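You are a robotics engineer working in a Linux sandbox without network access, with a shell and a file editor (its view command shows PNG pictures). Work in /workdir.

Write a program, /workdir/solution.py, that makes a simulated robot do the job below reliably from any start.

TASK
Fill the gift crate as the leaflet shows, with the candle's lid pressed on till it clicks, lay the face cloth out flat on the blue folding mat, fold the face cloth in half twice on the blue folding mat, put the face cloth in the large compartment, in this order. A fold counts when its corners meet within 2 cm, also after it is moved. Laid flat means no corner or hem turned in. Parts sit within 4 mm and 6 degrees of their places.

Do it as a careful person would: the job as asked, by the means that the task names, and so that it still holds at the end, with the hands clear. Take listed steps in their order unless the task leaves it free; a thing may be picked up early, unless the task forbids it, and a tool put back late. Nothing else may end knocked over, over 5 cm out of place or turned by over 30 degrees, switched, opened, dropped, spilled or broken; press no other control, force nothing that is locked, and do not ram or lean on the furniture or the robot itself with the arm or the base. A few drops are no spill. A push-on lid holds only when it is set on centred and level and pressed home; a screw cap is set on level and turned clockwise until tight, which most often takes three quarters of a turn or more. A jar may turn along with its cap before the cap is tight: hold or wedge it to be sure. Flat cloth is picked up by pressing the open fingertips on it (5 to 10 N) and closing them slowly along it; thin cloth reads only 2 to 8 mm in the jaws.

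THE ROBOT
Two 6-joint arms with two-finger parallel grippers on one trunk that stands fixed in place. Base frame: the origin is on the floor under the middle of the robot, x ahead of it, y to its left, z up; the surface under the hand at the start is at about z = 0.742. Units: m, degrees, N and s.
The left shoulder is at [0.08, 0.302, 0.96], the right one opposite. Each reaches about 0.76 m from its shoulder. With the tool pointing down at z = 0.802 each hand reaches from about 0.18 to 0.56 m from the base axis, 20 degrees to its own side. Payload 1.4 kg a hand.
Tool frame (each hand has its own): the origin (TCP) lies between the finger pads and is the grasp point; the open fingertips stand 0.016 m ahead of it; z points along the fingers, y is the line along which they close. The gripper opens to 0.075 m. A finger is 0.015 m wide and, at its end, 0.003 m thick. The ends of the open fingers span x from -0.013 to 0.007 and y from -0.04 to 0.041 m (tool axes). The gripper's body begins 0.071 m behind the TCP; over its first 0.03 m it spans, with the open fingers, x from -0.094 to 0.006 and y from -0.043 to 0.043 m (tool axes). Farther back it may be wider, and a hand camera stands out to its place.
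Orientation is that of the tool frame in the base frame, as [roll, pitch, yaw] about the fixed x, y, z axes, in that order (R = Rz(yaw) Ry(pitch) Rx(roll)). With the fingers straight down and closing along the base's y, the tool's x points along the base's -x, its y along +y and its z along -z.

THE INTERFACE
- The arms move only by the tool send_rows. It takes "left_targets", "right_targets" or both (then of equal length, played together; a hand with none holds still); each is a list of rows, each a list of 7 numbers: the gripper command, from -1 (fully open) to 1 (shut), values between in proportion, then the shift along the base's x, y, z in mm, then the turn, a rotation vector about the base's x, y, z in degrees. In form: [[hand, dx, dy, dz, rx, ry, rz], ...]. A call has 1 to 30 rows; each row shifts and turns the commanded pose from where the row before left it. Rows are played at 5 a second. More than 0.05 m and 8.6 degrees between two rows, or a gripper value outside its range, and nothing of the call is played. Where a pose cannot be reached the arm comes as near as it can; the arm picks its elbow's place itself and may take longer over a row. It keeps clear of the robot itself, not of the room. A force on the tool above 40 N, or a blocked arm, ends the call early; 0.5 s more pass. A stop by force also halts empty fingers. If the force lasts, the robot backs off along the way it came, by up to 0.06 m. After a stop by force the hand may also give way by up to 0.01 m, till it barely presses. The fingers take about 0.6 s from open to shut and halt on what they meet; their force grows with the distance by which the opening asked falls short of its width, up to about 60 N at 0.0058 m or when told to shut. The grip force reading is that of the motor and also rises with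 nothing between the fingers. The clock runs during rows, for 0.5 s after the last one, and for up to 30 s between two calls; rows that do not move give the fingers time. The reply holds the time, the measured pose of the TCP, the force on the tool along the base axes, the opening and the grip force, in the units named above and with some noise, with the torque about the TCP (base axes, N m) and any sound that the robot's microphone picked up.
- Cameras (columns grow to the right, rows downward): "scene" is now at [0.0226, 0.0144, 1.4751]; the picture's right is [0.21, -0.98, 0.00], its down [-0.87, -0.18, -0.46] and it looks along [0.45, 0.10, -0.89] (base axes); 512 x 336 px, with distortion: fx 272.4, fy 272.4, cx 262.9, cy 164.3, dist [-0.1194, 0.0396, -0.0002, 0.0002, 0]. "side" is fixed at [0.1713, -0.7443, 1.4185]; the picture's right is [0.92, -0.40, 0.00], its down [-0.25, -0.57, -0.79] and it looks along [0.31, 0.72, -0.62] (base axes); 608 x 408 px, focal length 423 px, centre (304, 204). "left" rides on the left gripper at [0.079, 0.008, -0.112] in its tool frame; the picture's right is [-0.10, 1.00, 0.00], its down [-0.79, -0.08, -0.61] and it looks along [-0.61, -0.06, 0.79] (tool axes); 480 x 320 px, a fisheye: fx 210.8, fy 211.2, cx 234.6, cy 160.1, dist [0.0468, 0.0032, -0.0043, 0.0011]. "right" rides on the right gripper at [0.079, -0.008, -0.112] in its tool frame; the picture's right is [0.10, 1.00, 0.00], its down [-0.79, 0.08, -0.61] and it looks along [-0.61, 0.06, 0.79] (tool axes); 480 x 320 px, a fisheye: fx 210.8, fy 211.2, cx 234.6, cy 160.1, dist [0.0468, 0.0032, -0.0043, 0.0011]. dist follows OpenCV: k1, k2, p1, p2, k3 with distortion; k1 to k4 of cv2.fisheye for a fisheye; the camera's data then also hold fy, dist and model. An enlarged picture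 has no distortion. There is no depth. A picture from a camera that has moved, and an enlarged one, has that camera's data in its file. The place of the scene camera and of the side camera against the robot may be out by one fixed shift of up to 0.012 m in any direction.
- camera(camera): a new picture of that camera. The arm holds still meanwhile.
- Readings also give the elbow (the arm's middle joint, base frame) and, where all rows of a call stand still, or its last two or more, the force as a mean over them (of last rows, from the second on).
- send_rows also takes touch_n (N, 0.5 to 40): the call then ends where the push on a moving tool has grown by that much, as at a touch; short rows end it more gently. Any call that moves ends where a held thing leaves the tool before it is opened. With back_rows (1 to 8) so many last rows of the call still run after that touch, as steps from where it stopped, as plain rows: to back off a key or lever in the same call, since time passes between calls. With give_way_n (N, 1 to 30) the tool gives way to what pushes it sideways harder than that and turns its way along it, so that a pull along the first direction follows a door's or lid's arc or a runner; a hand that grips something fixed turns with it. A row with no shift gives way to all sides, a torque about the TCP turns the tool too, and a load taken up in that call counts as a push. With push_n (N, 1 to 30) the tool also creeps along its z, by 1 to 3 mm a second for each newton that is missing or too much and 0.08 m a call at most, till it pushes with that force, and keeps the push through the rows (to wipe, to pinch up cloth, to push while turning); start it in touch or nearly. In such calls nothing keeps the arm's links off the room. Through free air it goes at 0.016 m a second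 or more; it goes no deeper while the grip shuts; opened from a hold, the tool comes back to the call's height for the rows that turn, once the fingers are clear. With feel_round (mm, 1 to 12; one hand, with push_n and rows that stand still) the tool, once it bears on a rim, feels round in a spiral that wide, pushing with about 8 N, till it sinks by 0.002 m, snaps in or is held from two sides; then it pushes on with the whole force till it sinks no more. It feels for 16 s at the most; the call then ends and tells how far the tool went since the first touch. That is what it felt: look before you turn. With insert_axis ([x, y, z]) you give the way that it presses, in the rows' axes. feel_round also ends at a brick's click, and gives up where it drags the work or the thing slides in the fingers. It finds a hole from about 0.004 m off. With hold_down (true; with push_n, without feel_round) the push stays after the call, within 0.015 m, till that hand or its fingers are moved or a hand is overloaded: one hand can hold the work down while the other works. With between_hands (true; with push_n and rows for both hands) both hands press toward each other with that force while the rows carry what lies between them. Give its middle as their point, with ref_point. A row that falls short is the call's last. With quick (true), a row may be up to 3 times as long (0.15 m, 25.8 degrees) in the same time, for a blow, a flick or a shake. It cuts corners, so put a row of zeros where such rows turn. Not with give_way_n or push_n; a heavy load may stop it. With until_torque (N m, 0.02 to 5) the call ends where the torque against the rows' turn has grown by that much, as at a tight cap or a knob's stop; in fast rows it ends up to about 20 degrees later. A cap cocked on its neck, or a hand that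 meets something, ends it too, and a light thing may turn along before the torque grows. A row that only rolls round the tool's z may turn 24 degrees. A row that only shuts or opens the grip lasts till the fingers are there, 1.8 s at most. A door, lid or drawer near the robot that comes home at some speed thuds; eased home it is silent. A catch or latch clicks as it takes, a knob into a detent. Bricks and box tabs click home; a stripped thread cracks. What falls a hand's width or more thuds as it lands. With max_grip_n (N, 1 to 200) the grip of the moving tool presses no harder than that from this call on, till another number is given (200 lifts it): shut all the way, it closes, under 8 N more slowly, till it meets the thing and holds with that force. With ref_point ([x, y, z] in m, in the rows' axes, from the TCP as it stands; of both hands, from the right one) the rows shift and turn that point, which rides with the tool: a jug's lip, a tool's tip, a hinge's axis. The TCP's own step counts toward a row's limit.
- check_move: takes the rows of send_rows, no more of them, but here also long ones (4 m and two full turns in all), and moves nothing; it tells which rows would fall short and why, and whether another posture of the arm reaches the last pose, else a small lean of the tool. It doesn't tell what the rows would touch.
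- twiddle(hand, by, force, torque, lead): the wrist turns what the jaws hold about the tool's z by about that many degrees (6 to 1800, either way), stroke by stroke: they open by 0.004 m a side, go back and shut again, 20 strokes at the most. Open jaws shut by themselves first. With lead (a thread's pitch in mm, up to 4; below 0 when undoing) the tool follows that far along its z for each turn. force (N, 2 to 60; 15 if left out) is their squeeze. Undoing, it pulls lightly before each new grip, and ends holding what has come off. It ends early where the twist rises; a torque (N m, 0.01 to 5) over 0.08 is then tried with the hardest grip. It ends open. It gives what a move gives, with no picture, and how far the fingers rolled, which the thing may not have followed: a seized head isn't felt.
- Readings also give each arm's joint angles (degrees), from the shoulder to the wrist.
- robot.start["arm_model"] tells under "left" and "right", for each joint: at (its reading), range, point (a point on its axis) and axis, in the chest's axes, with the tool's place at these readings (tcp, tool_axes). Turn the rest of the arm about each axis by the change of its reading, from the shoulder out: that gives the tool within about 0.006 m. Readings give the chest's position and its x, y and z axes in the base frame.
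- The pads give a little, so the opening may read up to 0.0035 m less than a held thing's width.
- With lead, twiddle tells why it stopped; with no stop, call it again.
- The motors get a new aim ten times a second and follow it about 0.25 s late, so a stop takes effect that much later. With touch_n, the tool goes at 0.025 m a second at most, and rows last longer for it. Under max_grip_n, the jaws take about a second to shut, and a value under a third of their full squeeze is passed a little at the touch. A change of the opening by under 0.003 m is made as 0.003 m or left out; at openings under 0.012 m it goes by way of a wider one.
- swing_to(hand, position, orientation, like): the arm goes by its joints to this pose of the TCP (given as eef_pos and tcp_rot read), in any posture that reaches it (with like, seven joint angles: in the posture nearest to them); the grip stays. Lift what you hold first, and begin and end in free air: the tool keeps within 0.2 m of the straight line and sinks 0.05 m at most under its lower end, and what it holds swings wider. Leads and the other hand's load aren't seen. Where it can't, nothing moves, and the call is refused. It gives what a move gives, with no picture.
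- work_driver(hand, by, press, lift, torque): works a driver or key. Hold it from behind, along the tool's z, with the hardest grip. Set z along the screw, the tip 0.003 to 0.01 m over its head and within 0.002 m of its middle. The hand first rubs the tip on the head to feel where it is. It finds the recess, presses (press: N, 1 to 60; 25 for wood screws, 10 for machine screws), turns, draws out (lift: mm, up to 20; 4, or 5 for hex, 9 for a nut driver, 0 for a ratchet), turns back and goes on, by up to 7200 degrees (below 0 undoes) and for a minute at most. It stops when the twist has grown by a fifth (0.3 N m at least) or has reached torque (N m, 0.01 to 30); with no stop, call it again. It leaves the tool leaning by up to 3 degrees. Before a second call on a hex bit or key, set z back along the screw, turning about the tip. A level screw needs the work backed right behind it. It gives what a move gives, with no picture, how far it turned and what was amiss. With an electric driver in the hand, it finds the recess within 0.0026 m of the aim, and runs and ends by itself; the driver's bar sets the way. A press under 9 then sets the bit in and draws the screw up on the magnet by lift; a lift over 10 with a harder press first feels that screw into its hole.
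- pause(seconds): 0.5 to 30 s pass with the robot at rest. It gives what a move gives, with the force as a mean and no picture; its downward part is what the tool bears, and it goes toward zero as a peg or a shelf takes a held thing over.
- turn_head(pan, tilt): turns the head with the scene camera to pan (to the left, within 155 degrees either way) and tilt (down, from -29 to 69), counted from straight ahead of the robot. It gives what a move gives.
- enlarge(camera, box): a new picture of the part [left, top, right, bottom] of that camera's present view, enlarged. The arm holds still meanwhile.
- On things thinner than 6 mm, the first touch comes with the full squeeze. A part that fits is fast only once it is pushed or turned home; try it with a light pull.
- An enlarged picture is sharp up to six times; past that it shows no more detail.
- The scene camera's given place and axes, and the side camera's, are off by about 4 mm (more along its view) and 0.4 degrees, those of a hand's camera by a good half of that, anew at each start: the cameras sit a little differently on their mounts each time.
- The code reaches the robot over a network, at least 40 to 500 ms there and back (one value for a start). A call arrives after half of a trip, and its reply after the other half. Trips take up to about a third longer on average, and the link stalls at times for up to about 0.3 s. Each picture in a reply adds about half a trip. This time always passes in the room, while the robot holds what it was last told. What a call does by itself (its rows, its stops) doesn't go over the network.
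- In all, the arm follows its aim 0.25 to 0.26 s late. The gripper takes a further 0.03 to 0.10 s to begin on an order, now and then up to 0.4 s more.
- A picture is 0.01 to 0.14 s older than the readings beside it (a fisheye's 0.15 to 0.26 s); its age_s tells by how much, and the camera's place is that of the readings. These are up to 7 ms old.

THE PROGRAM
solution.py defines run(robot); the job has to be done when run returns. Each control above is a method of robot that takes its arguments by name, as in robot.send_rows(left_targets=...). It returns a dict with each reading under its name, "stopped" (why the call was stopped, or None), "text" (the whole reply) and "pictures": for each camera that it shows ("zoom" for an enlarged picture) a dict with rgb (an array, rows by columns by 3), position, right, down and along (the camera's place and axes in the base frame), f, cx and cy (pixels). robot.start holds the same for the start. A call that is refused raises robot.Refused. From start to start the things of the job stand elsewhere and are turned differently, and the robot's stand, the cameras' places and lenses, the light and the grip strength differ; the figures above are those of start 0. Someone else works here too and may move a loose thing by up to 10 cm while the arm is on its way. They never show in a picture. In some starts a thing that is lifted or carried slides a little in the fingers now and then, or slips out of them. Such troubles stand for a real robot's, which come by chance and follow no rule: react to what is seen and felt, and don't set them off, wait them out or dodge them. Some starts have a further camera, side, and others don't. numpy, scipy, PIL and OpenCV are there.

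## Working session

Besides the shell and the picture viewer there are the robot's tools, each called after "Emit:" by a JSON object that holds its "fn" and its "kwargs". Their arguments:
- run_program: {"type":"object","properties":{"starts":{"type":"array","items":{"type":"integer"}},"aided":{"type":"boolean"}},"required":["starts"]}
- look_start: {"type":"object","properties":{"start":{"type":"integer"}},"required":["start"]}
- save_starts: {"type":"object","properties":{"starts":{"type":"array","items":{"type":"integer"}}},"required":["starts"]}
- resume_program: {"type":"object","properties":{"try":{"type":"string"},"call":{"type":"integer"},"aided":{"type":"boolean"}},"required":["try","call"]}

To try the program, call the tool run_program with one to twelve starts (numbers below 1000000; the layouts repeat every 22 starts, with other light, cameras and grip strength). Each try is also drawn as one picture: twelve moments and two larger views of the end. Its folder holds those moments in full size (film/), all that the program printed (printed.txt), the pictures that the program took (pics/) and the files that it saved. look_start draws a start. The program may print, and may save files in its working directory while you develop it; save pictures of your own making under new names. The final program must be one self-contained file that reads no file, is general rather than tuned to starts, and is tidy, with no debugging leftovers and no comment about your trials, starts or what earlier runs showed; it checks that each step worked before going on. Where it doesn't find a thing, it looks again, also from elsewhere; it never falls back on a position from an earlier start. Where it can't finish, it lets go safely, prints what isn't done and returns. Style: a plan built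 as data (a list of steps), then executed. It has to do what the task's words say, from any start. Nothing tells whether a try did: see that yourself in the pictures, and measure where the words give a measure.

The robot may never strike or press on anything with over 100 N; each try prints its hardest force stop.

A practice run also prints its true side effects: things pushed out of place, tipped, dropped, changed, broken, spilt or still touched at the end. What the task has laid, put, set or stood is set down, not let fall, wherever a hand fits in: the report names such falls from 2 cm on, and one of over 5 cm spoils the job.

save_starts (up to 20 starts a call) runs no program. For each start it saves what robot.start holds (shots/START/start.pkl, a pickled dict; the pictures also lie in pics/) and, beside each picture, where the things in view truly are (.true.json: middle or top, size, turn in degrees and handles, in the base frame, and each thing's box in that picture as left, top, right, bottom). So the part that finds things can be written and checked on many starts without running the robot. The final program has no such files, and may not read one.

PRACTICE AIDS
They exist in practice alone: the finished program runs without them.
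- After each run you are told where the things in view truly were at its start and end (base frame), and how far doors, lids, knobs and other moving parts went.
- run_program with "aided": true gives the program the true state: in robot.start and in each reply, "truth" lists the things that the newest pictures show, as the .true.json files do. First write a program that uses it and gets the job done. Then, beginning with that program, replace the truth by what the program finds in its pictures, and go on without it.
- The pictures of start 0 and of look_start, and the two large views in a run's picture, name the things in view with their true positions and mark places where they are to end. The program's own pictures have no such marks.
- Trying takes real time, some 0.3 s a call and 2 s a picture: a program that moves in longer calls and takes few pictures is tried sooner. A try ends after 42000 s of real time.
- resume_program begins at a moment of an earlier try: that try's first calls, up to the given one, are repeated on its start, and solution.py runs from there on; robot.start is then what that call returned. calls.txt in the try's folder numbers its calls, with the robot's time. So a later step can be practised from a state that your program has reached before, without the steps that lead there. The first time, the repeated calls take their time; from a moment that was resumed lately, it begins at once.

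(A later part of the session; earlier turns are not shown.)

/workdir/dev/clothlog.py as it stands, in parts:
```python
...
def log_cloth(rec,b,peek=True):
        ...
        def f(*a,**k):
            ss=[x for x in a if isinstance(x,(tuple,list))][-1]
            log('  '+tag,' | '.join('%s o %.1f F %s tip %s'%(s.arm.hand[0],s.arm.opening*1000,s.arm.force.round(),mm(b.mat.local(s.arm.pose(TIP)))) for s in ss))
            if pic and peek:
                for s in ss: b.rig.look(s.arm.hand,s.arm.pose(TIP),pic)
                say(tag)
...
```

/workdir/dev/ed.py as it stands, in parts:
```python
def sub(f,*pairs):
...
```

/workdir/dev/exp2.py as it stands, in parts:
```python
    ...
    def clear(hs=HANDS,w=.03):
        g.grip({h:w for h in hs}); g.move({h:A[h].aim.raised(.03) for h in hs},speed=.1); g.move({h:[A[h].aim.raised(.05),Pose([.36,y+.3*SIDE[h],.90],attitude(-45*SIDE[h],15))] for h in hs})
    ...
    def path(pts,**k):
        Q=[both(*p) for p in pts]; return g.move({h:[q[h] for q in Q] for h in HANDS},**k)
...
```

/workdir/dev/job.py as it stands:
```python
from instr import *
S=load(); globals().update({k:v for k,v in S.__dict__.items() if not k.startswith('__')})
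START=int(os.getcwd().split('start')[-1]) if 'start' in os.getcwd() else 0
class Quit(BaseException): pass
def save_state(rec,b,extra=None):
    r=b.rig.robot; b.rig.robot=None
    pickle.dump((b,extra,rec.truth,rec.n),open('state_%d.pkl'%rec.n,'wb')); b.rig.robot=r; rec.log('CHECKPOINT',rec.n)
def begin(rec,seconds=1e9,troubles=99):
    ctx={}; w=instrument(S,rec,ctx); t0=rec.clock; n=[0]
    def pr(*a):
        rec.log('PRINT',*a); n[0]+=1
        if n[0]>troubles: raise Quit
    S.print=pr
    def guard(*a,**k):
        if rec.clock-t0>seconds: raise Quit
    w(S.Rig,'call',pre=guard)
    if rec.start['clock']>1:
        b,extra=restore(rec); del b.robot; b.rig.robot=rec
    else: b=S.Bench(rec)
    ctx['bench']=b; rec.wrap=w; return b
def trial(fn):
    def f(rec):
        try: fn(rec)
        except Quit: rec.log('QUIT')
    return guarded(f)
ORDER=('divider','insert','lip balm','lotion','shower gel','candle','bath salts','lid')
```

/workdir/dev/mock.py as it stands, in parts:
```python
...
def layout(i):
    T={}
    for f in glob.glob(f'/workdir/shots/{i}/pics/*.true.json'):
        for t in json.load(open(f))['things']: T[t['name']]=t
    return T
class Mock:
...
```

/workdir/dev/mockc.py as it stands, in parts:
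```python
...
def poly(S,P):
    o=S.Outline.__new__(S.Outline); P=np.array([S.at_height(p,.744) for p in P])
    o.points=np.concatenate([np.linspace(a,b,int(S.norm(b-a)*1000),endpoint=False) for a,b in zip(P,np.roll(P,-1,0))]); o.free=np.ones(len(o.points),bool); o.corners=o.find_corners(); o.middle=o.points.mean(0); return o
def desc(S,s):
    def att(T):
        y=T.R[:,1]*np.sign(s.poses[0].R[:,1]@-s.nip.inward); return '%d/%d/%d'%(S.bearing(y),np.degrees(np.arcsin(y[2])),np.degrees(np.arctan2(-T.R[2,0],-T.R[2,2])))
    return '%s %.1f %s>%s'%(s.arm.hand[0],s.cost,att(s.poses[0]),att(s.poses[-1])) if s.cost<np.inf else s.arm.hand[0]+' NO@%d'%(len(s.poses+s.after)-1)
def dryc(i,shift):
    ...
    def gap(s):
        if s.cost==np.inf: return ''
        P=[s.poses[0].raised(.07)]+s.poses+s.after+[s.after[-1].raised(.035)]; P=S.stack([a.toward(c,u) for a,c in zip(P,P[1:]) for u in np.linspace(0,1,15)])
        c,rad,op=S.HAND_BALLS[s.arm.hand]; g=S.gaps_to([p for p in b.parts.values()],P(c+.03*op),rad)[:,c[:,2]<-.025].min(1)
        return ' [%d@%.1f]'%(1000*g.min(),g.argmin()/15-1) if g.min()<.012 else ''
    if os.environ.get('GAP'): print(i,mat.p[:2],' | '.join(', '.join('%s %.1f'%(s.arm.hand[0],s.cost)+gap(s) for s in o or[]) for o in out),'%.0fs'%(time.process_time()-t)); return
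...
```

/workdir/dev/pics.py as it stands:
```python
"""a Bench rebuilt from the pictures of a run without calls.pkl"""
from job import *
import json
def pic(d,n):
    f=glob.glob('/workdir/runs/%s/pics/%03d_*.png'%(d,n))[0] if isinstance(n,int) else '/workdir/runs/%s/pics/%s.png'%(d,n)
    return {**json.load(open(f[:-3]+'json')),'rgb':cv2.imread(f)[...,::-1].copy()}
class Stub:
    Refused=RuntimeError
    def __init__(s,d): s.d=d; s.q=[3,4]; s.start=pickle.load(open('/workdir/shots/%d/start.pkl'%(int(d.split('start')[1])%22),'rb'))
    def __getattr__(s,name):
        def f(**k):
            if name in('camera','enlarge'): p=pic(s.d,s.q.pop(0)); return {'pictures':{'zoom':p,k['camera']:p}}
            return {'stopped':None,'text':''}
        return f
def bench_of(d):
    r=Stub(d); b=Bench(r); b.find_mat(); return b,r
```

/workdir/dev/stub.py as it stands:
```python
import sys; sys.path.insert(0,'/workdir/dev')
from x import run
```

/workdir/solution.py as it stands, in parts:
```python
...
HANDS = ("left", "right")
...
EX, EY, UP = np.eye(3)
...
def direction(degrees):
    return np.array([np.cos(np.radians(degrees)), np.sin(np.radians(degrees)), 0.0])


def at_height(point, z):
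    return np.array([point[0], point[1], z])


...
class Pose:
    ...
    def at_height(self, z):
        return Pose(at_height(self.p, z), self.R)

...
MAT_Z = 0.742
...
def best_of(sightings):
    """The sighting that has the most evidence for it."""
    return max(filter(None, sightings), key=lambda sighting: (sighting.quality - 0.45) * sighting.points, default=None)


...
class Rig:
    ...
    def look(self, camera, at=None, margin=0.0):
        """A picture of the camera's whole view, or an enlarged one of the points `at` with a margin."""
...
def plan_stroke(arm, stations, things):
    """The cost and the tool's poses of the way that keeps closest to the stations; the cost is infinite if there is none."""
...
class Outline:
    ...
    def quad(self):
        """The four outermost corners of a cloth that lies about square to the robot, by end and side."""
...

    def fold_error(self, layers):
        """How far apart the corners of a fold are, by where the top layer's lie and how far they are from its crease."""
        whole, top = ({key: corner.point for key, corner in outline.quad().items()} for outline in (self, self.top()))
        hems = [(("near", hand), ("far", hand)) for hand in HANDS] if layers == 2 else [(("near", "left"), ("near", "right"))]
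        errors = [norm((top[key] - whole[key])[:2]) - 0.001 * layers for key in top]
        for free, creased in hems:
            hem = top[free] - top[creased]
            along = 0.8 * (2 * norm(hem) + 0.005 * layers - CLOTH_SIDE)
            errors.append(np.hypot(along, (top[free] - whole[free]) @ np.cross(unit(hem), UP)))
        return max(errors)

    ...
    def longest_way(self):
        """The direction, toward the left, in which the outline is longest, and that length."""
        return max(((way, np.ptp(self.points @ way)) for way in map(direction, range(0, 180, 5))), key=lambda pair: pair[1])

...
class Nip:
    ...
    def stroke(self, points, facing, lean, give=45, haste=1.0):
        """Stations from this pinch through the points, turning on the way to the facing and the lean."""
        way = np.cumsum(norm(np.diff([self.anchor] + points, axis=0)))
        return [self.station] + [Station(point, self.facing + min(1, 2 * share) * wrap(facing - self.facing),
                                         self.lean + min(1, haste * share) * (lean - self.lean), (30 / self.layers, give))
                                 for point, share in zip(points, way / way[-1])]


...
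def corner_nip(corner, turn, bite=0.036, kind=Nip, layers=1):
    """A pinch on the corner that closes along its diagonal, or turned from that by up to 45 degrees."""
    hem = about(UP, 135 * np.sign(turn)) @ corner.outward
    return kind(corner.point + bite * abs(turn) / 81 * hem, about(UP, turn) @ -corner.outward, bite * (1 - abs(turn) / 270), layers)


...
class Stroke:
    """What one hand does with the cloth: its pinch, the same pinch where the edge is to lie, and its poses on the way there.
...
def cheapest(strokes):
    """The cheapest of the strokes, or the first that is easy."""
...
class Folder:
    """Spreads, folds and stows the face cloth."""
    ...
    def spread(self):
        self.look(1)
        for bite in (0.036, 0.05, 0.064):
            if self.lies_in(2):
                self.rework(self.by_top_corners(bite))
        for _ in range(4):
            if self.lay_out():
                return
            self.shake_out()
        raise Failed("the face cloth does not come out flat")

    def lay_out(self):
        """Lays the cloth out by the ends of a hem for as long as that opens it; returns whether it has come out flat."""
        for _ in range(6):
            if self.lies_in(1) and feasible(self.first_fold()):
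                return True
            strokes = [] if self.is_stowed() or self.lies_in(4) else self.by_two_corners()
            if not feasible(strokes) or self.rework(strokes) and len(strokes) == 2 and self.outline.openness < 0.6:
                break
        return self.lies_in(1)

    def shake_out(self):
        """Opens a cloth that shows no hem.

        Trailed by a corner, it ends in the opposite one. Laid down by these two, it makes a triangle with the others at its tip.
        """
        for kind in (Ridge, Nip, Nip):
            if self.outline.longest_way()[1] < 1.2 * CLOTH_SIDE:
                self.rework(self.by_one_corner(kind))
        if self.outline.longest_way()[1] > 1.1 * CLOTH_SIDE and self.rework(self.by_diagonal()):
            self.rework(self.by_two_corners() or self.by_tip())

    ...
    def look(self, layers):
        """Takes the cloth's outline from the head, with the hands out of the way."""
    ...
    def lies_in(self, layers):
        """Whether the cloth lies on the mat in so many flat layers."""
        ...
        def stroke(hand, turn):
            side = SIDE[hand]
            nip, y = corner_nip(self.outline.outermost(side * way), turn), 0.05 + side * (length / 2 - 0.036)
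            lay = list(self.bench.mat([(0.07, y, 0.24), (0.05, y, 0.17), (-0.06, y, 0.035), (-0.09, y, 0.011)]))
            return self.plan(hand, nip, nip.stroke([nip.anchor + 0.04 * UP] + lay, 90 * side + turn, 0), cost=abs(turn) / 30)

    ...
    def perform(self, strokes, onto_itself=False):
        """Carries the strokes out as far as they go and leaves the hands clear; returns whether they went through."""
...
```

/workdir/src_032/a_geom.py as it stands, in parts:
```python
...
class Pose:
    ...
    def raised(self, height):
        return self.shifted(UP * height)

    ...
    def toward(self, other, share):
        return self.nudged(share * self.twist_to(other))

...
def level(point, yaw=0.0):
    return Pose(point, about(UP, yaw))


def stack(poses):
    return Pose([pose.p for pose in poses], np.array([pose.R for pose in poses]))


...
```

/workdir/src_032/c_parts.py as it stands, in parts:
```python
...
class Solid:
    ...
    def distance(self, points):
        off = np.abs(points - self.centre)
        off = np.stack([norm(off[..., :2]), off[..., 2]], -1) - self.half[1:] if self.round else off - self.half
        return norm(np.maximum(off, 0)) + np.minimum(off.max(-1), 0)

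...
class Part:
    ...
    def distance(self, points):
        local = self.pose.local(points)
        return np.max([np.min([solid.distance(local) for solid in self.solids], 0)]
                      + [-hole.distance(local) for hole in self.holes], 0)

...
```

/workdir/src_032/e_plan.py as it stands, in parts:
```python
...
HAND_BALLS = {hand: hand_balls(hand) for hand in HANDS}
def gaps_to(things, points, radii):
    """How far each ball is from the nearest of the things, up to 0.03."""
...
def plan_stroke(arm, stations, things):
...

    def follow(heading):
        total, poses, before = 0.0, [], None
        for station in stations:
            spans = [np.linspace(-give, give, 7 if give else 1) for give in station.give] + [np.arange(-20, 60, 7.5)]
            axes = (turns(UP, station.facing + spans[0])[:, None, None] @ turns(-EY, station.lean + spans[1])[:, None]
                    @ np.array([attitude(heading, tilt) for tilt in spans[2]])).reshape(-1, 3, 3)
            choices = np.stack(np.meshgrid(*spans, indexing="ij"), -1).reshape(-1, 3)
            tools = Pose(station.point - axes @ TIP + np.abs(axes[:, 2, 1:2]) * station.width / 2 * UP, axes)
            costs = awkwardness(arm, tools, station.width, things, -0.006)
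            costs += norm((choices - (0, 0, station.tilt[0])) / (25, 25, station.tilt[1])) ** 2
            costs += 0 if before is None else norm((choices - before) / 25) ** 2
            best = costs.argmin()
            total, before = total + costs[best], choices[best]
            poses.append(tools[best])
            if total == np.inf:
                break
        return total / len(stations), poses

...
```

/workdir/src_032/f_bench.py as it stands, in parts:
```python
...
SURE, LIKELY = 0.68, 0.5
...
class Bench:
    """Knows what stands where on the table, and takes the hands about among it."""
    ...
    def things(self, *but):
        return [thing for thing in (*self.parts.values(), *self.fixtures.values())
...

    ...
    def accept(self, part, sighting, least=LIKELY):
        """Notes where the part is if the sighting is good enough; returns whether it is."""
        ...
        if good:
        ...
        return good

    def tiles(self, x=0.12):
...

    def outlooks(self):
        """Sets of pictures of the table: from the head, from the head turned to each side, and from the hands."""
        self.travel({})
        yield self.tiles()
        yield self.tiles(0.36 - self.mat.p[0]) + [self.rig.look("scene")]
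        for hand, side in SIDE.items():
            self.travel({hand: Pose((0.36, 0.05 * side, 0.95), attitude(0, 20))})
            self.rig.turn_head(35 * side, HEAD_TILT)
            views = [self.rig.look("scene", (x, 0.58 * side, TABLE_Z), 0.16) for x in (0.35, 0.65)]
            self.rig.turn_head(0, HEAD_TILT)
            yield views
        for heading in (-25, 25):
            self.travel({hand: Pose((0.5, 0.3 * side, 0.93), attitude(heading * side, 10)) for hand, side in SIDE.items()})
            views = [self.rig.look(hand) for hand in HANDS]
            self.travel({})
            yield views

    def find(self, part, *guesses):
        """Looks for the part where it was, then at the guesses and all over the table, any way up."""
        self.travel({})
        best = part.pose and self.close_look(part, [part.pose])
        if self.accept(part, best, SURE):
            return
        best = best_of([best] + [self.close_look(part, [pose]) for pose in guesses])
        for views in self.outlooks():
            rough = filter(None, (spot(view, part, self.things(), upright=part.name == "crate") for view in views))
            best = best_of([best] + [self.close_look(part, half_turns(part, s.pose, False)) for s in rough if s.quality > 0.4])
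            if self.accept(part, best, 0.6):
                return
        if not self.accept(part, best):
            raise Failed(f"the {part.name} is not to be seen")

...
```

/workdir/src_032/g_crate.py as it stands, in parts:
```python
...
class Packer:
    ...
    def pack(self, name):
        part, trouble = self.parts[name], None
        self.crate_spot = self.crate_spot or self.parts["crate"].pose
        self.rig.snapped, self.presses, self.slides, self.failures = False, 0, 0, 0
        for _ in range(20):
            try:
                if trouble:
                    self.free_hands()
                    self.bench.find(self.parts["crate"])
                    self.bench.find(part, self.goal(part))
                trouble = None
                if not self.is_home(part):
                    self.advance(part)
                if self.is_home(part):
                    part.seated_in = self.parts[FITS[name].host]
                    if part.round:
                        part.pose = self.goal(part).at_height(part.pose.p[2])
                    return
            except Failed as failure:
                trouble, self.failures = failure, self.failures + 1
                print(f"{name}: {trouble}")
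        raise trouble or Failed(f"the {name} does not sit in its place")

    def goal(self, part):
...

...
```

```bash
cd /workdir; python3 - <<'E'
import sys; sys.path.insert(0,'dev')
from ed import sub
sub('dev/mockc.py','''        return ' [%d@%.1f]'%(1000*g.min(),g.argmin()/15-1) if''','''        Q=P[int(g.argmin())](c+.03*op); k=c[:,2]<-.025; th=min(b.parts.values(),key=lambda t:(t.distance(Q)-rad)[k].min()); ball=c[k][(th.distance(Q)-rad)[k].argmin()]
        return ' [%d@%.1f %s %s %s]'%(1000*g.min(),g.argmin()/15-1,th.name[:6],(ball*1000).round().astype(int).tolist(),desc(S,s)[6:]) if''')
sub('src/e_plan.py','''            best = costs.argmin()
            total, before = total + costs[best], choices[best]
            poses.append(tools[best])
            if total == np.inf:
                break
''','''            best = next((i for i in np.argsort(costs)[:40] if clear(poses[-1] if poses else tools[i].raised(0.07), tools[i])), None)
            if best is None or costs[best] == np.inf:
                return np.inf, poses
            total, before = total + costs[best], choices[best]
            poses.append(tools[best])
''','''    def follow(heading):
''','''    def clear(a, b):
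        centres, radii, _ = HAND_BALLS[arm.hand]
        body, way = centres[:, 2] < -0.07, stack([a.toward(b, share) for share in np.linspace(0, 1, 9)])
        return gaps_to(things, way(centres[body]), radii[body]).min() > 0.007

    def follow(heading):
''')
E
cd dev; (GAP=1 python3 mockc.py -20 0 1 3 5 11 13 18 21 > /tmp/a.txt &  GAP=1 python3 mockc.py 20 0 1 3 5 11 13 18 21 > /tmp/b.txt; wait); cat /tmp/a.txt /tmp/b.txt | sed 's/\[10@-0.1 crate[^|]*//'
```

```text
0.048 0 [0.38  0.065] l 1.6 | l 1.5 | l 1.1, r 1.0 [7@8.1 shower [6, -16, -55] -144/-5/17>135/14/25] | l 1.8, r 1.6 [9@-0.1 crate [6, -16, -55] -45/-8/17>35/20/10] | l 0.6 | r 0.5 11s
-0.006 1 [ 0.48  -0.085] l 0.8, r 1.2 | l 2.0 | l 1.0, r 1.8 [2@8.9 crate [6, -16, -55] -144/-5/-5>125/14/32] | l 1.3, r 4.6 [1@-0.1 crate [6, -16, -55] -69/-8/25>40/29/-4] | r 1.8 | r 0.5 8s
0.0 3 [0.43  0.115] l 0.3 | l 1.8 | l 1.4, r 1.4 [2@8.9 crate [6, -16, -55] -144/-5/2>125/14/32] | l 2.3, r 3.5 [1@-0.1 crate [6, -16, -55] -69/-8/25>40/29/10] | l 0.5 | r 0.5 13s
0.048 5 [ 0.38  -0.085] l 0.5, r 1.2 | l 1.8 | l 0.7, r 1.5 | l 1.2, r 2.0 | r 1.8 | r 0.6 11s
0.048 11 [0.38  0.115] l 0.6 | l 1.9 | l 1.7, r 1.1 [7@8.1 shower [6, -16, -55] -144/-5/17>135/14/25] | l 2.2, r 1.8 [6@-0.1 crate [6, -16, -55] -54/-8/17>35/20/10] | l 0.5 | r 0.5 11s
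-0.014 13 [ 0.53  -0.085] l 1.0, r 1.0 | l 2.3 | l 1.4, r 1.9 [3@8.9 crate [6, -16, -55] -144/-5/-5>115/14/32] | l 1.8, r 7.7 [2@-0.1 crate [6, -16, -55] -83/-9/32>45/39/-12] | r 1.8 | r 0.6 7s
0.0 18 [0.43  0.065] l 0.5 | l 1.7 | l 1.2, r 1.3 [8@9.0 crate [6, -16, -55] -144/-5/2>125/14/25] | l 1.9, r 1.7 [0@-0.1 crate [6, -16, -55] -54/-8/25>35/20/10] | l 0.6 | r 0.5 11s
-0.006 21 [ 0.48  -0.035] l 0.6, r 0.8 | l 1.6 | l 1.0, r 1.7 [2@8.9 crate [6, -16, -55] -144/-5/2>125/14/32] | l 1.5, r 4.3 [1@-0.1 crate [6, -16, -55] -69/-8/25>40/29/-4] | l 1.2 [11@-0.1 crate [-15, -16, -55] -99/-14/47>-95/39/32] | r 0.5 10s
0.088 0 [0.38  0.065] l 3.4 | l 1.3 | l 2.5, r 2.6 [2@-0.1 crate [6, 16, -55] -123/-5/32>120/14/17] | l 1.8, r 1.4 [7@0.3 shower [84, 1, -124] -50/-8/10>34/29/10] | l 0.6 | r 0.5 12s
-0.006 1 [ 0.48  -0.085] l 0.6, r 0.9 | l 1.7 | l 2.8, r 1.4 [8@8.9 crate [6, -16, -55] -144/-5/-5>125/14/25] | l 1.2, r 2.3 [6@-0.1 crate [6, -16, -55] -54/-8/17>25/20/2] | r 1.7 | r 0.5 10s
0.038 3 [0.43  0.115] l 0.7, r 1.3 | l 1.7 | l 1.2, r 1.0 [7@8.1 shower [6, -16, -55] -144/-5/10>135/14/25] | l 2.2, r 1.8 [1@-0.1 crate [6, -16, -55] -45/-8/25>34/29/10] | l 0.5 | r 0.5 11s
0.088 5 [ 0.38  -0.085] l 0.4, r 2.8 | l 1.6 | l 0.8, r 3.2 [-2@0.0 crate [6, 16, -55] -159/-5/40>140/14/17] | l 1.2, r 2.0 [7@0.2 shower [84, 1, -124] -48/-8/10>35/20/2] | r 1.7 | r 0.5 10s
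0.088 11 [0.38  0.115] l 0.8, r 1.2 | l 1.8 | l 3.9, r 2.5 [5@-0.1 crate [6, 16, -55] -114/-5/32>120/14/17] | l 2.2, r 3.4 [7@0.5 shower [84, 15, -124] -69/-8/10>50/29/2] | l 0.5 | r 0.5 13s
-0.014 13 [ 0.53  -0.085] l 0.7, r 0.8 | l 1.9 | l 3.0, r 1.6 [2@8.9 crate [6, -16, -55] -144/-5/-5>125/14/32] | l 1.4, r 4.7 [4@-0.1 crate [6, -16, -55] -69/-8/25>40/29/-4] | r 1.7 | r 0.5 10s
0.038 18 [0.43  0.065] l 0.7, r 1.1 | l 1.5 | l 1.9, r 2.0 [7@8.1 shower [6, -16, -55] -156/-5/10>140/14/25] | l 1.8, r 1.6 [8@-0.1 crate [6, -16, -55] -48/-8/17>34/29/10] | l 0.6 | r 0.4 14s
-0.006 21 [ 0.48  -0.035] l 0.5, r 0.6 | l 1.5 | l 2.0, r 2.3 | l 1.3, r 2.1 [0@-0.1 crate [6, -16, -55] -54/-8/25>35/20/2] | l 1.1 [11@-0.1 crate [-15, -16, -55] -99/-14/40>-95/39/25] | r 0.4 13s
```

```bash
cd /workdir; cat dev/f1.py; grep -h -A14 "FOLD 1" runs/031_start392/log.txt | cut -c1-260
```

```text
"""fold 1: how far the corner unrolls past the tip vs what is measurable"""
import re,glob,sys,numpy as np
def nums(s): return [float(x) for x in re.findall(r'-?\d+\.?\d*',s)]
R=[]
for run in sys.argv[1:]:
  for d in sorted(glob.glob('/workdir/runs/%s_start*'%run)):
    L=[re.sub(r'^\[\d+ \d+s\] *','',l).strip() for l in open(d+'/log.txt')]
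    for i,l in enumerate(L):
        if l!='FOLD 1': continue
        try:
            q=np.reshape(nums([x for x in L[:i] if x.startswith('quad')][-1].split('area')[0]),(4,2)); c0=np.reshape(nums([x for x in L[:i] if x.startswith('CLOTH look')][-1].split('top')[0]),(4,3))
            j=next(k for k in range(i,len(L)) if L[k].startswith('CLOTH look')); B=L[i:j+1]; g=lambda t:[x for x in B if x.startswith(t)]
            order=[np.argmax(c0[:,:2]@u) for u in((-1,1),(-1,-1),(1,-1),(1,1))]; C={t:np.reshape(nums(g('CLOTH '+t)[0].split('top')[0]),(4,3))[order] for t in('pinched','lined','look') if g('CLOTH '+t)}; c0=c0[order]
            sh=[nums(x) or [np.nan]*2 for x in g('shift')]
            for h in(0,1):
                P=nums(g('PERFORM')[0].split('|')[h]); pin=nums(g('pinched')[0].split('|')[h]); lin=nums(g('lined')[0].split('|')[h]); near,far=(0,3) if h==0 else (1,2); s=1-2*h
                R.append(dict(d=d[-12:].replace('start',''),h=h,face=abs(P[3]),tilt=P[5],endface=abs(P[9]),lean=P[10],endtilt=P[11],bite=np.hypot(*(q[far]-P[1:3])),o=lin[0],
                  rest=q[far][0]+sh[h][0]-pin[4],resty=s*(q[far][1]+sh[h][1]-pin[5]),drift=C['pinched'][near][0]-c0[near][0] if 'pinched' in C else np.nan,shift=sh[2+h][0],drag=round((P[6]-q[near][0])/10),
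                  un=lin[4]-C['look'][far][0],uny=s*(C['look'][far][1]-lin[5]),res=C['look'][far][0]-C['look'][near][0],tipA=lin[4]-C['look'][near][0],z=lin[6]))
        except (StopIteration,IndexError,KeyError,ValueError) as e: pass
if __name__=='__main__':
    K=list(R[0])[1:]; print(' '*8,*K)
    for r in sorted(R,key=lambda r:r['un']): print(r['d'],*['%.1f'%r[k] if k=='o' else '%.0f'%r[k] for k in K])
[298 430s] FOLD 1
[298 430s] CHECKPOINT 298
[298 430s] PERFORM l 2.0 [124, 117] 47/-8/32 > [-108, 146, 15] -28/20/2 | r 1.2 [116, -121] -56/-8/17 > [-111, -103, 15] 32/20/10
[299 442s]    travel l [0.571 0.184 0.828] m 32.6 lag [-0.31  0.03 -0.14 -0.1  -0.23  0.1 ] o 0.0281
[299 442s]    travel r [ 0.565 -0.08   0.829] m 3.7 lag [ 0.04 -1.11  2.49 -0.98 -0.08  0.28] o 0.0278
[300 442s]   shift [1, 0]
[302 443s]   shift [2, 2]
[304 448s]   pinched l o 2.3 F [-2. -0. -0.] tip [132, 119, 4] | r o 2.3 F [-3. -2.  0.] tip [125, -120, 4]
[305 453s]   carried l o 2.3 F [ 1. -1. -1.] tip [-73, 140, 46] | r o 2.0 F [0. 0. 1.] tip [-76, -103, 47]
[307 454s]   shift [-8, 7]
[308 454s]   shift [-12, 7]
[309 457s]   lined l o 2.3 F [-0. -1.  3.] tip [-112, 149, 18] | r o 2.0 F [-2.  0.  0.] tip [-121, -91, 20]
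[311 460s]   released l o 46.1 F [ 1.  0. -1.] tip [-128, 166, 76] | r o 46.1 F [ 0. -0. -1.] tip [-136, -107, 76]
[312 461s]  FIND crate
[314 466s]    track crate q 0.90 moved [ 0.   0.  -0.1] 0.0° err [ 1.  -0.  -1.2] yaw -0.2 lean 0.0/0
```

```bash
cd /workdir; python3 dev/f1.py 030 031 | sort -k2,2 -k1,1 | column -t
```

```text
bash: column: command not found
```

```bash
cd /workdir; python3 dev/f1.py 030 031 | sed 's/ nan//' | sort -k1,2
```

```text
         h face tilt endface lean endtilt bite o rest resty drift shift drag un uny res tipA z
030_352 0 47 25 34 29 2 18 1.5 6 11 11 -7 10 6 7 -4 2 19
030_352 1 41 10 35 29 10 20 1.9 8 9 12 -12 11 9 13 -3 6 16
030_355 0 52 25 22 20 2 19 2.3 7 9 8 -10 4 9 7 5 14 16
030_355 1 42 25 37 20 10 19 2.5 6 12 9 -16 4 7 15 -1 6 18
030_356 0 49 25 26 10 2 19 2.9 8 11 10 -16 1 27 8 4 31 18
030_356 1 54 25 34 29 17 19 2.6 5 11 15 7 2 6 14 -5 1 16
030_357 0 46 25 36 20 10 19 2.7 6 11 5 -21 7 7 12 6 13 17
030_357 1 45 10 34 20 2 19 2.7 7 9 8 -12 8 11 8 -4 7 13
030_358 0 50 40 28 20 2 18 1.7 6 8 16 11 0 21 7 -15 6 19
030_358 1 57 32 31 29 10 19 2.4 5 12 14 10 1 26 5 -13 13 16
030_361 0 48 32 30 20 2 19 2.7 6 10 13 3 0 23 9 -3 20 16
030_361 1 58 25 30 20 10 19 2.6 7 12 13 12 1 9 14 -6 3 15
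030_363 0 32 -12 58 29 10 19 3.1 9 13 0 -6 7 8 2 5 13 16
030_363 1 44 17 32 29 17 19 2.5 8 10 9 -12 7 10 10 -1 9 16
030_366 0 49 32 36 20 2 18 1.7 6 12 8 -9 2 7 12 -2 5 18
030_366 1 43 17 33 20 2 19 2.8 7 12 14 -2 2 18 15 -11 7 15
030_371 0 48 40 37 29 2 19 2.4 4 12 10 3 0 13 19 3 16 19
030_371 1 41 25 33 20 2 19 2.8 2 11 10 8 1 9 10 -5 4 14
030_372 0 51 25 25 20 2 20 2.8 5 10 5 -21 3 14 9 3 17 17
030_372 1 53 25 35 29 10 19 2.4 7 11 14 -15 4 7 12 -4 3 15
031_374 0 44 25 29 20 2 20 2.3 8 10 -8 8 13 4 -4 9 17
031_374 1 47 10 31 20 10 19 2.7 8 10 -3 9 13 11 -4 9 17
031_375 0 51 40 37 29 10 19 2.7 7 12 3 0 14 9 0 14 17
031_375 1 55 25 33 29 2 19 2.7 6 10 4 1 8 11 -1 7 15
031_381 0 47 40 38 29 2 19 2.0 7 11 5 0 11 8 -7 4 15
031_381 1 56 25 32 29 10 19 2.2 8 12 5 1 13 13 -10 3 14
031_382 0 49 32 26 20 2 19 2.3 7 12 -15 2 35 12 0 35 18
031_382 1 55 17 33 29 10 19 2.7 9 12 -10 3 8 11 -4 4 16
031_384 0 49 40 30 29 10 18 1.6 7 11 2 0 8 12 3 11 17
031_384 1 57 25 30 20 2 18 2.0 5 11 14 1 10 13 -2 8 18
031_386 0 49 32 36 20 10 19 2.5 6 12 -18 2 19 11 7 26 17
031_386 1 42 17 34 20 10 19 2.3 8 10 -4 3 8 9 -4 4 17
031_387 0 50 47 27 29 10 19 2.7 3 12 4 1 16 23 6 22 16
031_387 1 38 47 18 29 2 20 2.4 6 12 9 2 10 4 7 17 12
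031_389 0 47 32 28 20 2 19 2.7 7 12 -7 2 14 9 -1 13 18
031_389 1 56 17 32 29 17 19 2.4 9 10 -12 3 11 11 -2 9 15
031_390 0 48 40 37 29 10 19 2.0 5 13 10 0 13 10 -2 11 18
031_390 1 55 25 23 20 2 19 2.4 7 11 13 1 16 14 -8 8 17
031_391 0 53 25 32 20 2 19 2.3 5 11 -3 4 9 12 -2 7 14
031_391 1 50 25 39 20 2 19 2.7 7 10 -12 4 11 12 -3 8 19
031_392 0 47 32 28 20 2 19 2.3 8 10 -8 2 38 16 -11 27 18
031_392 1 56 17 32 20 10 19 2.0 6 13 -12 3 26 11 -16 10 20
031_395 0 49 40 39 29 10 18 2.0 5 11 -2 0 26 7 -13 13 17
031_395 1 57 17 31 20 2 19 2.5 15 8 14 1 20 15 -15 5 15
```

```bash
cd /workdir; for s in 356 358 361 366; do echo $s; grep -h -A40 "FOLD 1" runs/030_start$s/log.txt | grep -m5 -E "CLOTH (carried|lined|released)|  lined|  released" | cut -c1-200; done
```

```text
356
[306 472s]  CLOTH carried [[-144, 139, 3], [-120, -136, 4], [-85, -119, 47], [-96, 124, 52]] top 54 open 0.51
[310 476s]   lined l o 2.9 F [-2. -1. -0.] tip [-138, 131, 18] | r o 2.6 F [-1.  1.  2.] tip [-114, -113, 16]
[312 476s]  CLOTH lined [[-169, 138, 3], [-116, -132, 4], [-112, -117, 19], [-142, 128, 27]] top 27 open 0.51
[314 480s]   released l o 46.1 F [ 0. -2. -2.] tip [-151, 147, 72] | r o 45.8 F [-1.  0. -1.] tip [-126, -125, 74]
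[316 480s]  CLOTH released [[-169, 138, 3], [-115, -132, 3], [-120, -127, 9], [-165, 139, 12]] top 17 open 0.52
358
[380 637s]  CLOTH carried [[-102, 137, 45], [-114, -101, 45], [-146, -121, 11], [-122, 149, 3]] top 57 open 0.48
[384 642s]   lined l o 1.7 F [-1.  2.  1.] tip [-121, 140, 19] | r o 2.4 F [0. 0. 1.] tip [-139, -101, 16]
[386 642s]  CLOTH lined [[-121, 135, 17], [-139, -101, 15], [-152, -120, 5], [-129, 148, 3]] top 29 open 0.47
[388 647s]   released l o 46.1 F [-0.  0. -2.] tip [-137, 156, 75] | r o 46.1 F [ 0. -0. -1.] tip [-152, -111, 79]
[390 647s]  CLOTH released [[-142, 147, 7], [-165, -106, 14], [-152, -123, 7], [-127, 150, 3]] top 22 open 0.51
361
[320 507s]  CLOTH carried [[-136, 154, 3], [-143, -123, 4], [-119, -104, 51], [-106, 140, 55]] top 55 open 0.52
[324 511s]   lined l o 2.7 F [-1.  1.  2.] tip [-131, 143, 16] | r o 2.6 F [-0. -2.  1.] tip [-136, -100, 15]
[326 511s]  CLOTH lined [[-151, 152, 3], [-139, -122, 4], [-140, -101, 24], [-136, 141, 27]] top 27 open 0.5
[328 516s]   released l o 46.1 F [ 0. -1. -1.] tip [-144, 160, 74] | r o 45.8 F [ 1. -0. -2.] tip [-150, -112, 73]
[330 516s]  CLOTH released [[-151, 153, 3], [-139, -122, 3], [-145, -114, 9], [-154, 152, 8]] top 16 open 0.52
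366
[297 457s]  CLOTH carried [[-126, 139, 3], [-124, -137, 4], [-85, -113, 45], [-87, 133, 56]] top 56 open 0.54
[301 461s]   lined l o 1.7 F [-2.  2.  2.] tip [-126, 129, 18] | r o 2.8 F [1. 0. 1.] tip [-117, -113, 15]
[303 461s]  CLOTH lined [[-131, 139, 3], [-125, -136, 4], [-119, -113, 17], [-128, 129, 28]] top 28 open 0.5
[305 465s]   released l o 46.5 F [ 0.  0. -3.] tip [-138, 143, 75] | r o 45.6 F [ 0.  0. -2.] tip [-128, -124, 74]
[307 465s]  CLOTH released [[-131, 139, 3], [-124, -136, 3], [-135, -128, 9], [-133, 141, 9]] top 17 open 0.51
```

```bash
cd /workdir; grep -h -A40 "FOLD 1" runs/030_start356/log.txt | grep -m3 -E "pinched|PERFORM" | cut -c1-200; python3 dev/show.py 4 0.6 030_356:301,305,311,315,302,306,312,316 030_361:315,319,325,329
```

```text
[296 451s] PERFORM l 2.2 [122, 113] 49/-8/25 > [-125, 134, 14] -26/10/2 | r 1.5 [123, -124] -54/-8/25 > [-122, -116, 15] 34/29/17
[301 467s]   pinched l o 2.9 F [3. 1. 1.] tip [130, 113, 4] | r o 2.7 F [4. 1. 4.] tip [132, -125, 3]
[303 467s]  CLOTH pinched [[-128, 138, 3], [-124, -138, 4], [130, -130, 6], [132, 115, 16]] top 16 open 0.98
10
```

View /workdir/view/a.png

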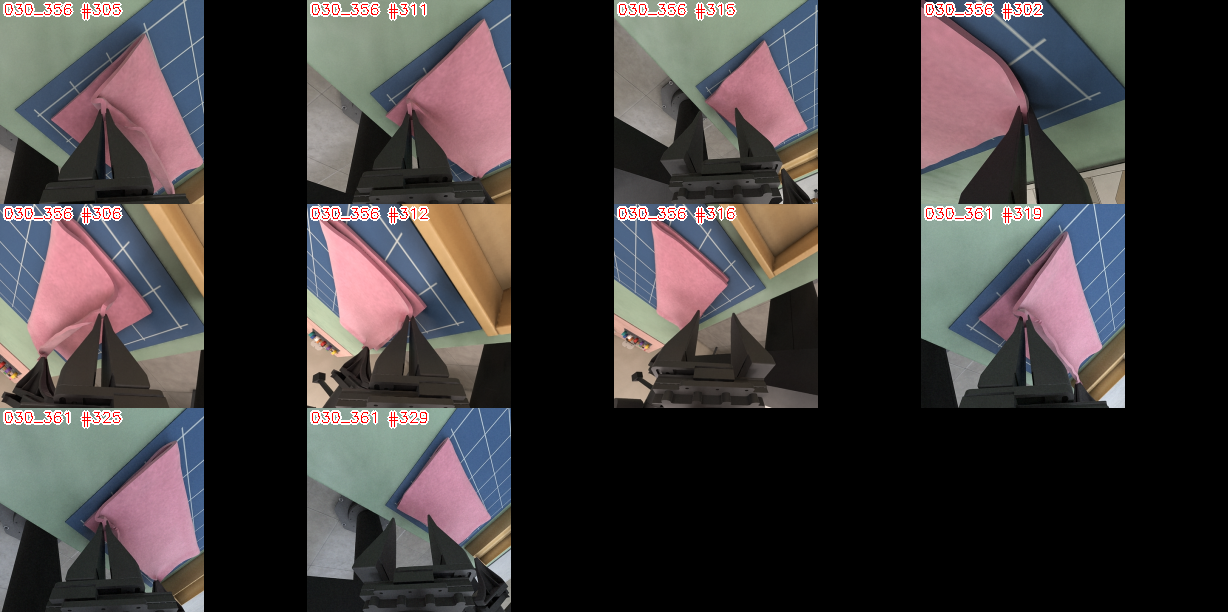

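```bash
cd /workdir; python3 - <<'E'
import sys; sys.path.insert(0,'dev')
from ed import sub
sub('src/f_bench.py','''        yield self.tiles()
        yield self.tiles(0.36 - self.mat.p[0]) + [self.rig.look("scene")]
''','''        yield self.tiles() + self.tiles(-0.08)
        yield [self.rig.look("scene")]
''','''    def find(self, part, *guesses):
        """Looks for the part where it was, then at the guesses and all over the table, any way up."""''','''    def find(self, part, *guesses, mistrust=0.0):
        """Looks for the part where it was, then at the guesses and all over the table, any way up. Mistrust makes it look longer."""''',
'''        if self.accept(part, best, SURE):
            return
        best = best_of([best] +''','''        if self.accept(part, best, SURE + mistrust):
            return
        best = best_of([best] +''','''            if self.accept(part, best, 0.6):''','''            if self.accept(part, best, 0.6 + mistrust):''')
sub('src/g_crate.py','''self.bench.find(part, self.goal(part))''','''self.bench.find(part, self.goal(part), mistrust=0.04 * min(self.failures - 1, 4))''')
E
cat > dev/x.py <<'E'
from clothlog import *
def whole(rec,seconds=900,troubles=9,keep=None,extra=None):
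    b=begin(rec,seconds,troubles); say=log_cloth(rec,b,False); B=S.Bench; w=rec.wrap
    if extra: extra(rec,b,say)
    for n in('spread','fold','stow'): w(S.Folder,n,pre=lambda f,*a,n=n:(rec.log(n.upper(),*a),save_state(rec,b)))
    for n in('by_two_corners','by_top_corners','by_one_corner','by_diagonal','by_tip'): w(S.Folder,n,pre=lambda f,*a,n=n:rec.log(' ',n,*[getattr(k,'__name__',k) for k in a],'len %.0f'%(1000*f.outline.longest_way()[1])))
    w(S.Outline,'fold_error',post=lambda r,*a:rec.log('  fold_error %.1f'%(1000*r)))
    w(S.Packer,'pack',pre=lambda k,n:save_state(rec,b))
    def once(r): S.Bench=B; return b
    if keep:
        mp=S.make_plan; S.make_plan=lambda *a:[mp(*a)[i] for i in keep]
    S.Bench=once; S.run(rec)
CLOTH=(0,1,11,12,13,14)
V=[dict(bite=56,z=21,lean=0,keep=0,w=46),dict(bite=44,z=21,lean=0,keep=0,w=46),dict(bite=56,z=12,lean=0,keep=1,w=60),dict(bite=44,z=12,lean=0,keep=1,w=52),dict(bite=34,z=12,lean=0,keep=1,w=46),dict(bite=44,z=19,lean=30,keep=1,w=46)]
def relay(f,v,home):
    corner=f.outline.quad()['near','left']; nip=corner_nip(corner,0,v['bite']/1000,layers=4); out=direction(f.bench.mat.yaw+135); end=home-v['bite']/1000*out; e=(56-v['bite'])/1000
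    nip.least=.006
    lay=[at_height(end+o*out,MAT_Z+z) for o,z in((-.086-e,.194+e),(-.086-e,.149+e),(-.061,.094),(-.026,.051),(-.004,.034),(0,v['z']/1000))]
    st=nip.stroke([nip.anchor+.05*UP,nip.anchor+.2*UP+.08*nip.inward,nip.anchor+.235*UP+.12*nip.inward]+lay,137,v['lean'],12)
    last=st[-1]; W=v['w']/1000
    if v['keep']: after=[replace(last,point=last.point+(W/2-.004)*out+o,width=W) for o in(0,.02*UP)]
    else: after=[replace(last,point=last.point+o,width=W) for o in(0,.015*UP)]
    def pl(h):
        c,P=plan_stroke(f.arms[h],st+after,f.bench.things()); return Stroke(c,f.arms[h],nip,None,P[:len(st)],P[len(st):],0*UP)
    S.RELEASE_WIDTH=W
    try: f.perform([cheapest(pl(h) for h in HANDS[::-1])])
    finally: S.RELEASE_WIDTH=.046
def extra(rec,b,say):
    def stow(f):
        home=f.outline.quad()['near','left'].point+.005*EX
        for k in range(9):
            i=(START+k*(1 if START%4<2 else 5))%len(V); rec.log('VARIANT',i,k)
            relay(f,V[i],home); f.look(4); f.outline.fold_error(4)
            if not f.lies_in(4): break
        raise Quit
    S.Folder.stow=stow
@trial
def run(rec):
    whole(rec,480,9,CLOTH,extra)
E
cp dev/stub.py solution.py; python3 -c "
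import sys; sys.path.insert(0,'dev'); import x"; python3 -c "
for l in (0,1,5,7,8,10,12,15,16,17,18,21): print(396+l,(396+l)%6,end='; ')"
```

```text
396 0; 397 1; 401 5; 403 1; 404 2; 406 4; 408 0; 411 3; 412 4; 413 5; 414 0; 417 3; 
```

```bash
cd /workdir/dev; cat > t.py <<'E'
import x
from x import S,V,relay
from mockc import *
for i in(0,1,7,10):
    T=layout(i); m=Mock(S,i,0); b=S.Bench(m); b.mat=mat=S.level(T['blue folding mat']['top']); b.parts['crate'].pose=S.level(mat([0,-.295,-.002])); f=S.Folder(b); d=.06*(i==0)
    f.outline=poly(S,mat([(-.14+d,0,0),(d,0,0),(d,.14,0),(-.14+d,.14,0)])); f.perform=lambda ss:print(desc(S,ss[0]),end=' | ')
    for v in V: relay(f,v,f.outline.quad()['near','left'].point)
    print()
E
python3 t.py
```

```text
r 0.5 144/-14/32>139/0/32 | r 0.6 144/-17/32>139/0/32 | r 0.5 144/-14/32>139/0/32 | r 0.6 144/-17/32>139/0/32 | r 0.8 144/-22/25>139/4/32 | r 0.6 144/-17/32>137/29/32 | 
r 0.2 138/-14/25>137/0/25 | r 0.2 138/-17/24>137/0/25 | r 0.2 138/-14/25>137/0/25 | r 0.2 138/-17/24>137/0/25 | r 0.2 138/-22/25>137/0/25 | r 0.3 138/-17/24>137/29/25 | 
r 0.3 138/-14/25>137/0/32 | r 0.3 138/-17/24>137/0/32 | r 0.3 138/-14/25>137/0/32 | r 0.3 138/-17/24>137/0/32 | r 0.3 138/-22/25>137/0/32 | r 0.4 138/-17/24>137/29/32 | 
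r 0.3 138/-14/25>137/0/32 | r 0.3 138/-17/24>137/0/32 | r 0.3 138/-14/25>137/0/32 | r 0.3 138/-17/24>137/0/32 | r 0.3 138/-22/25>137/0/32 | r 0.4 138/-17/24>137/29/32 | 
```

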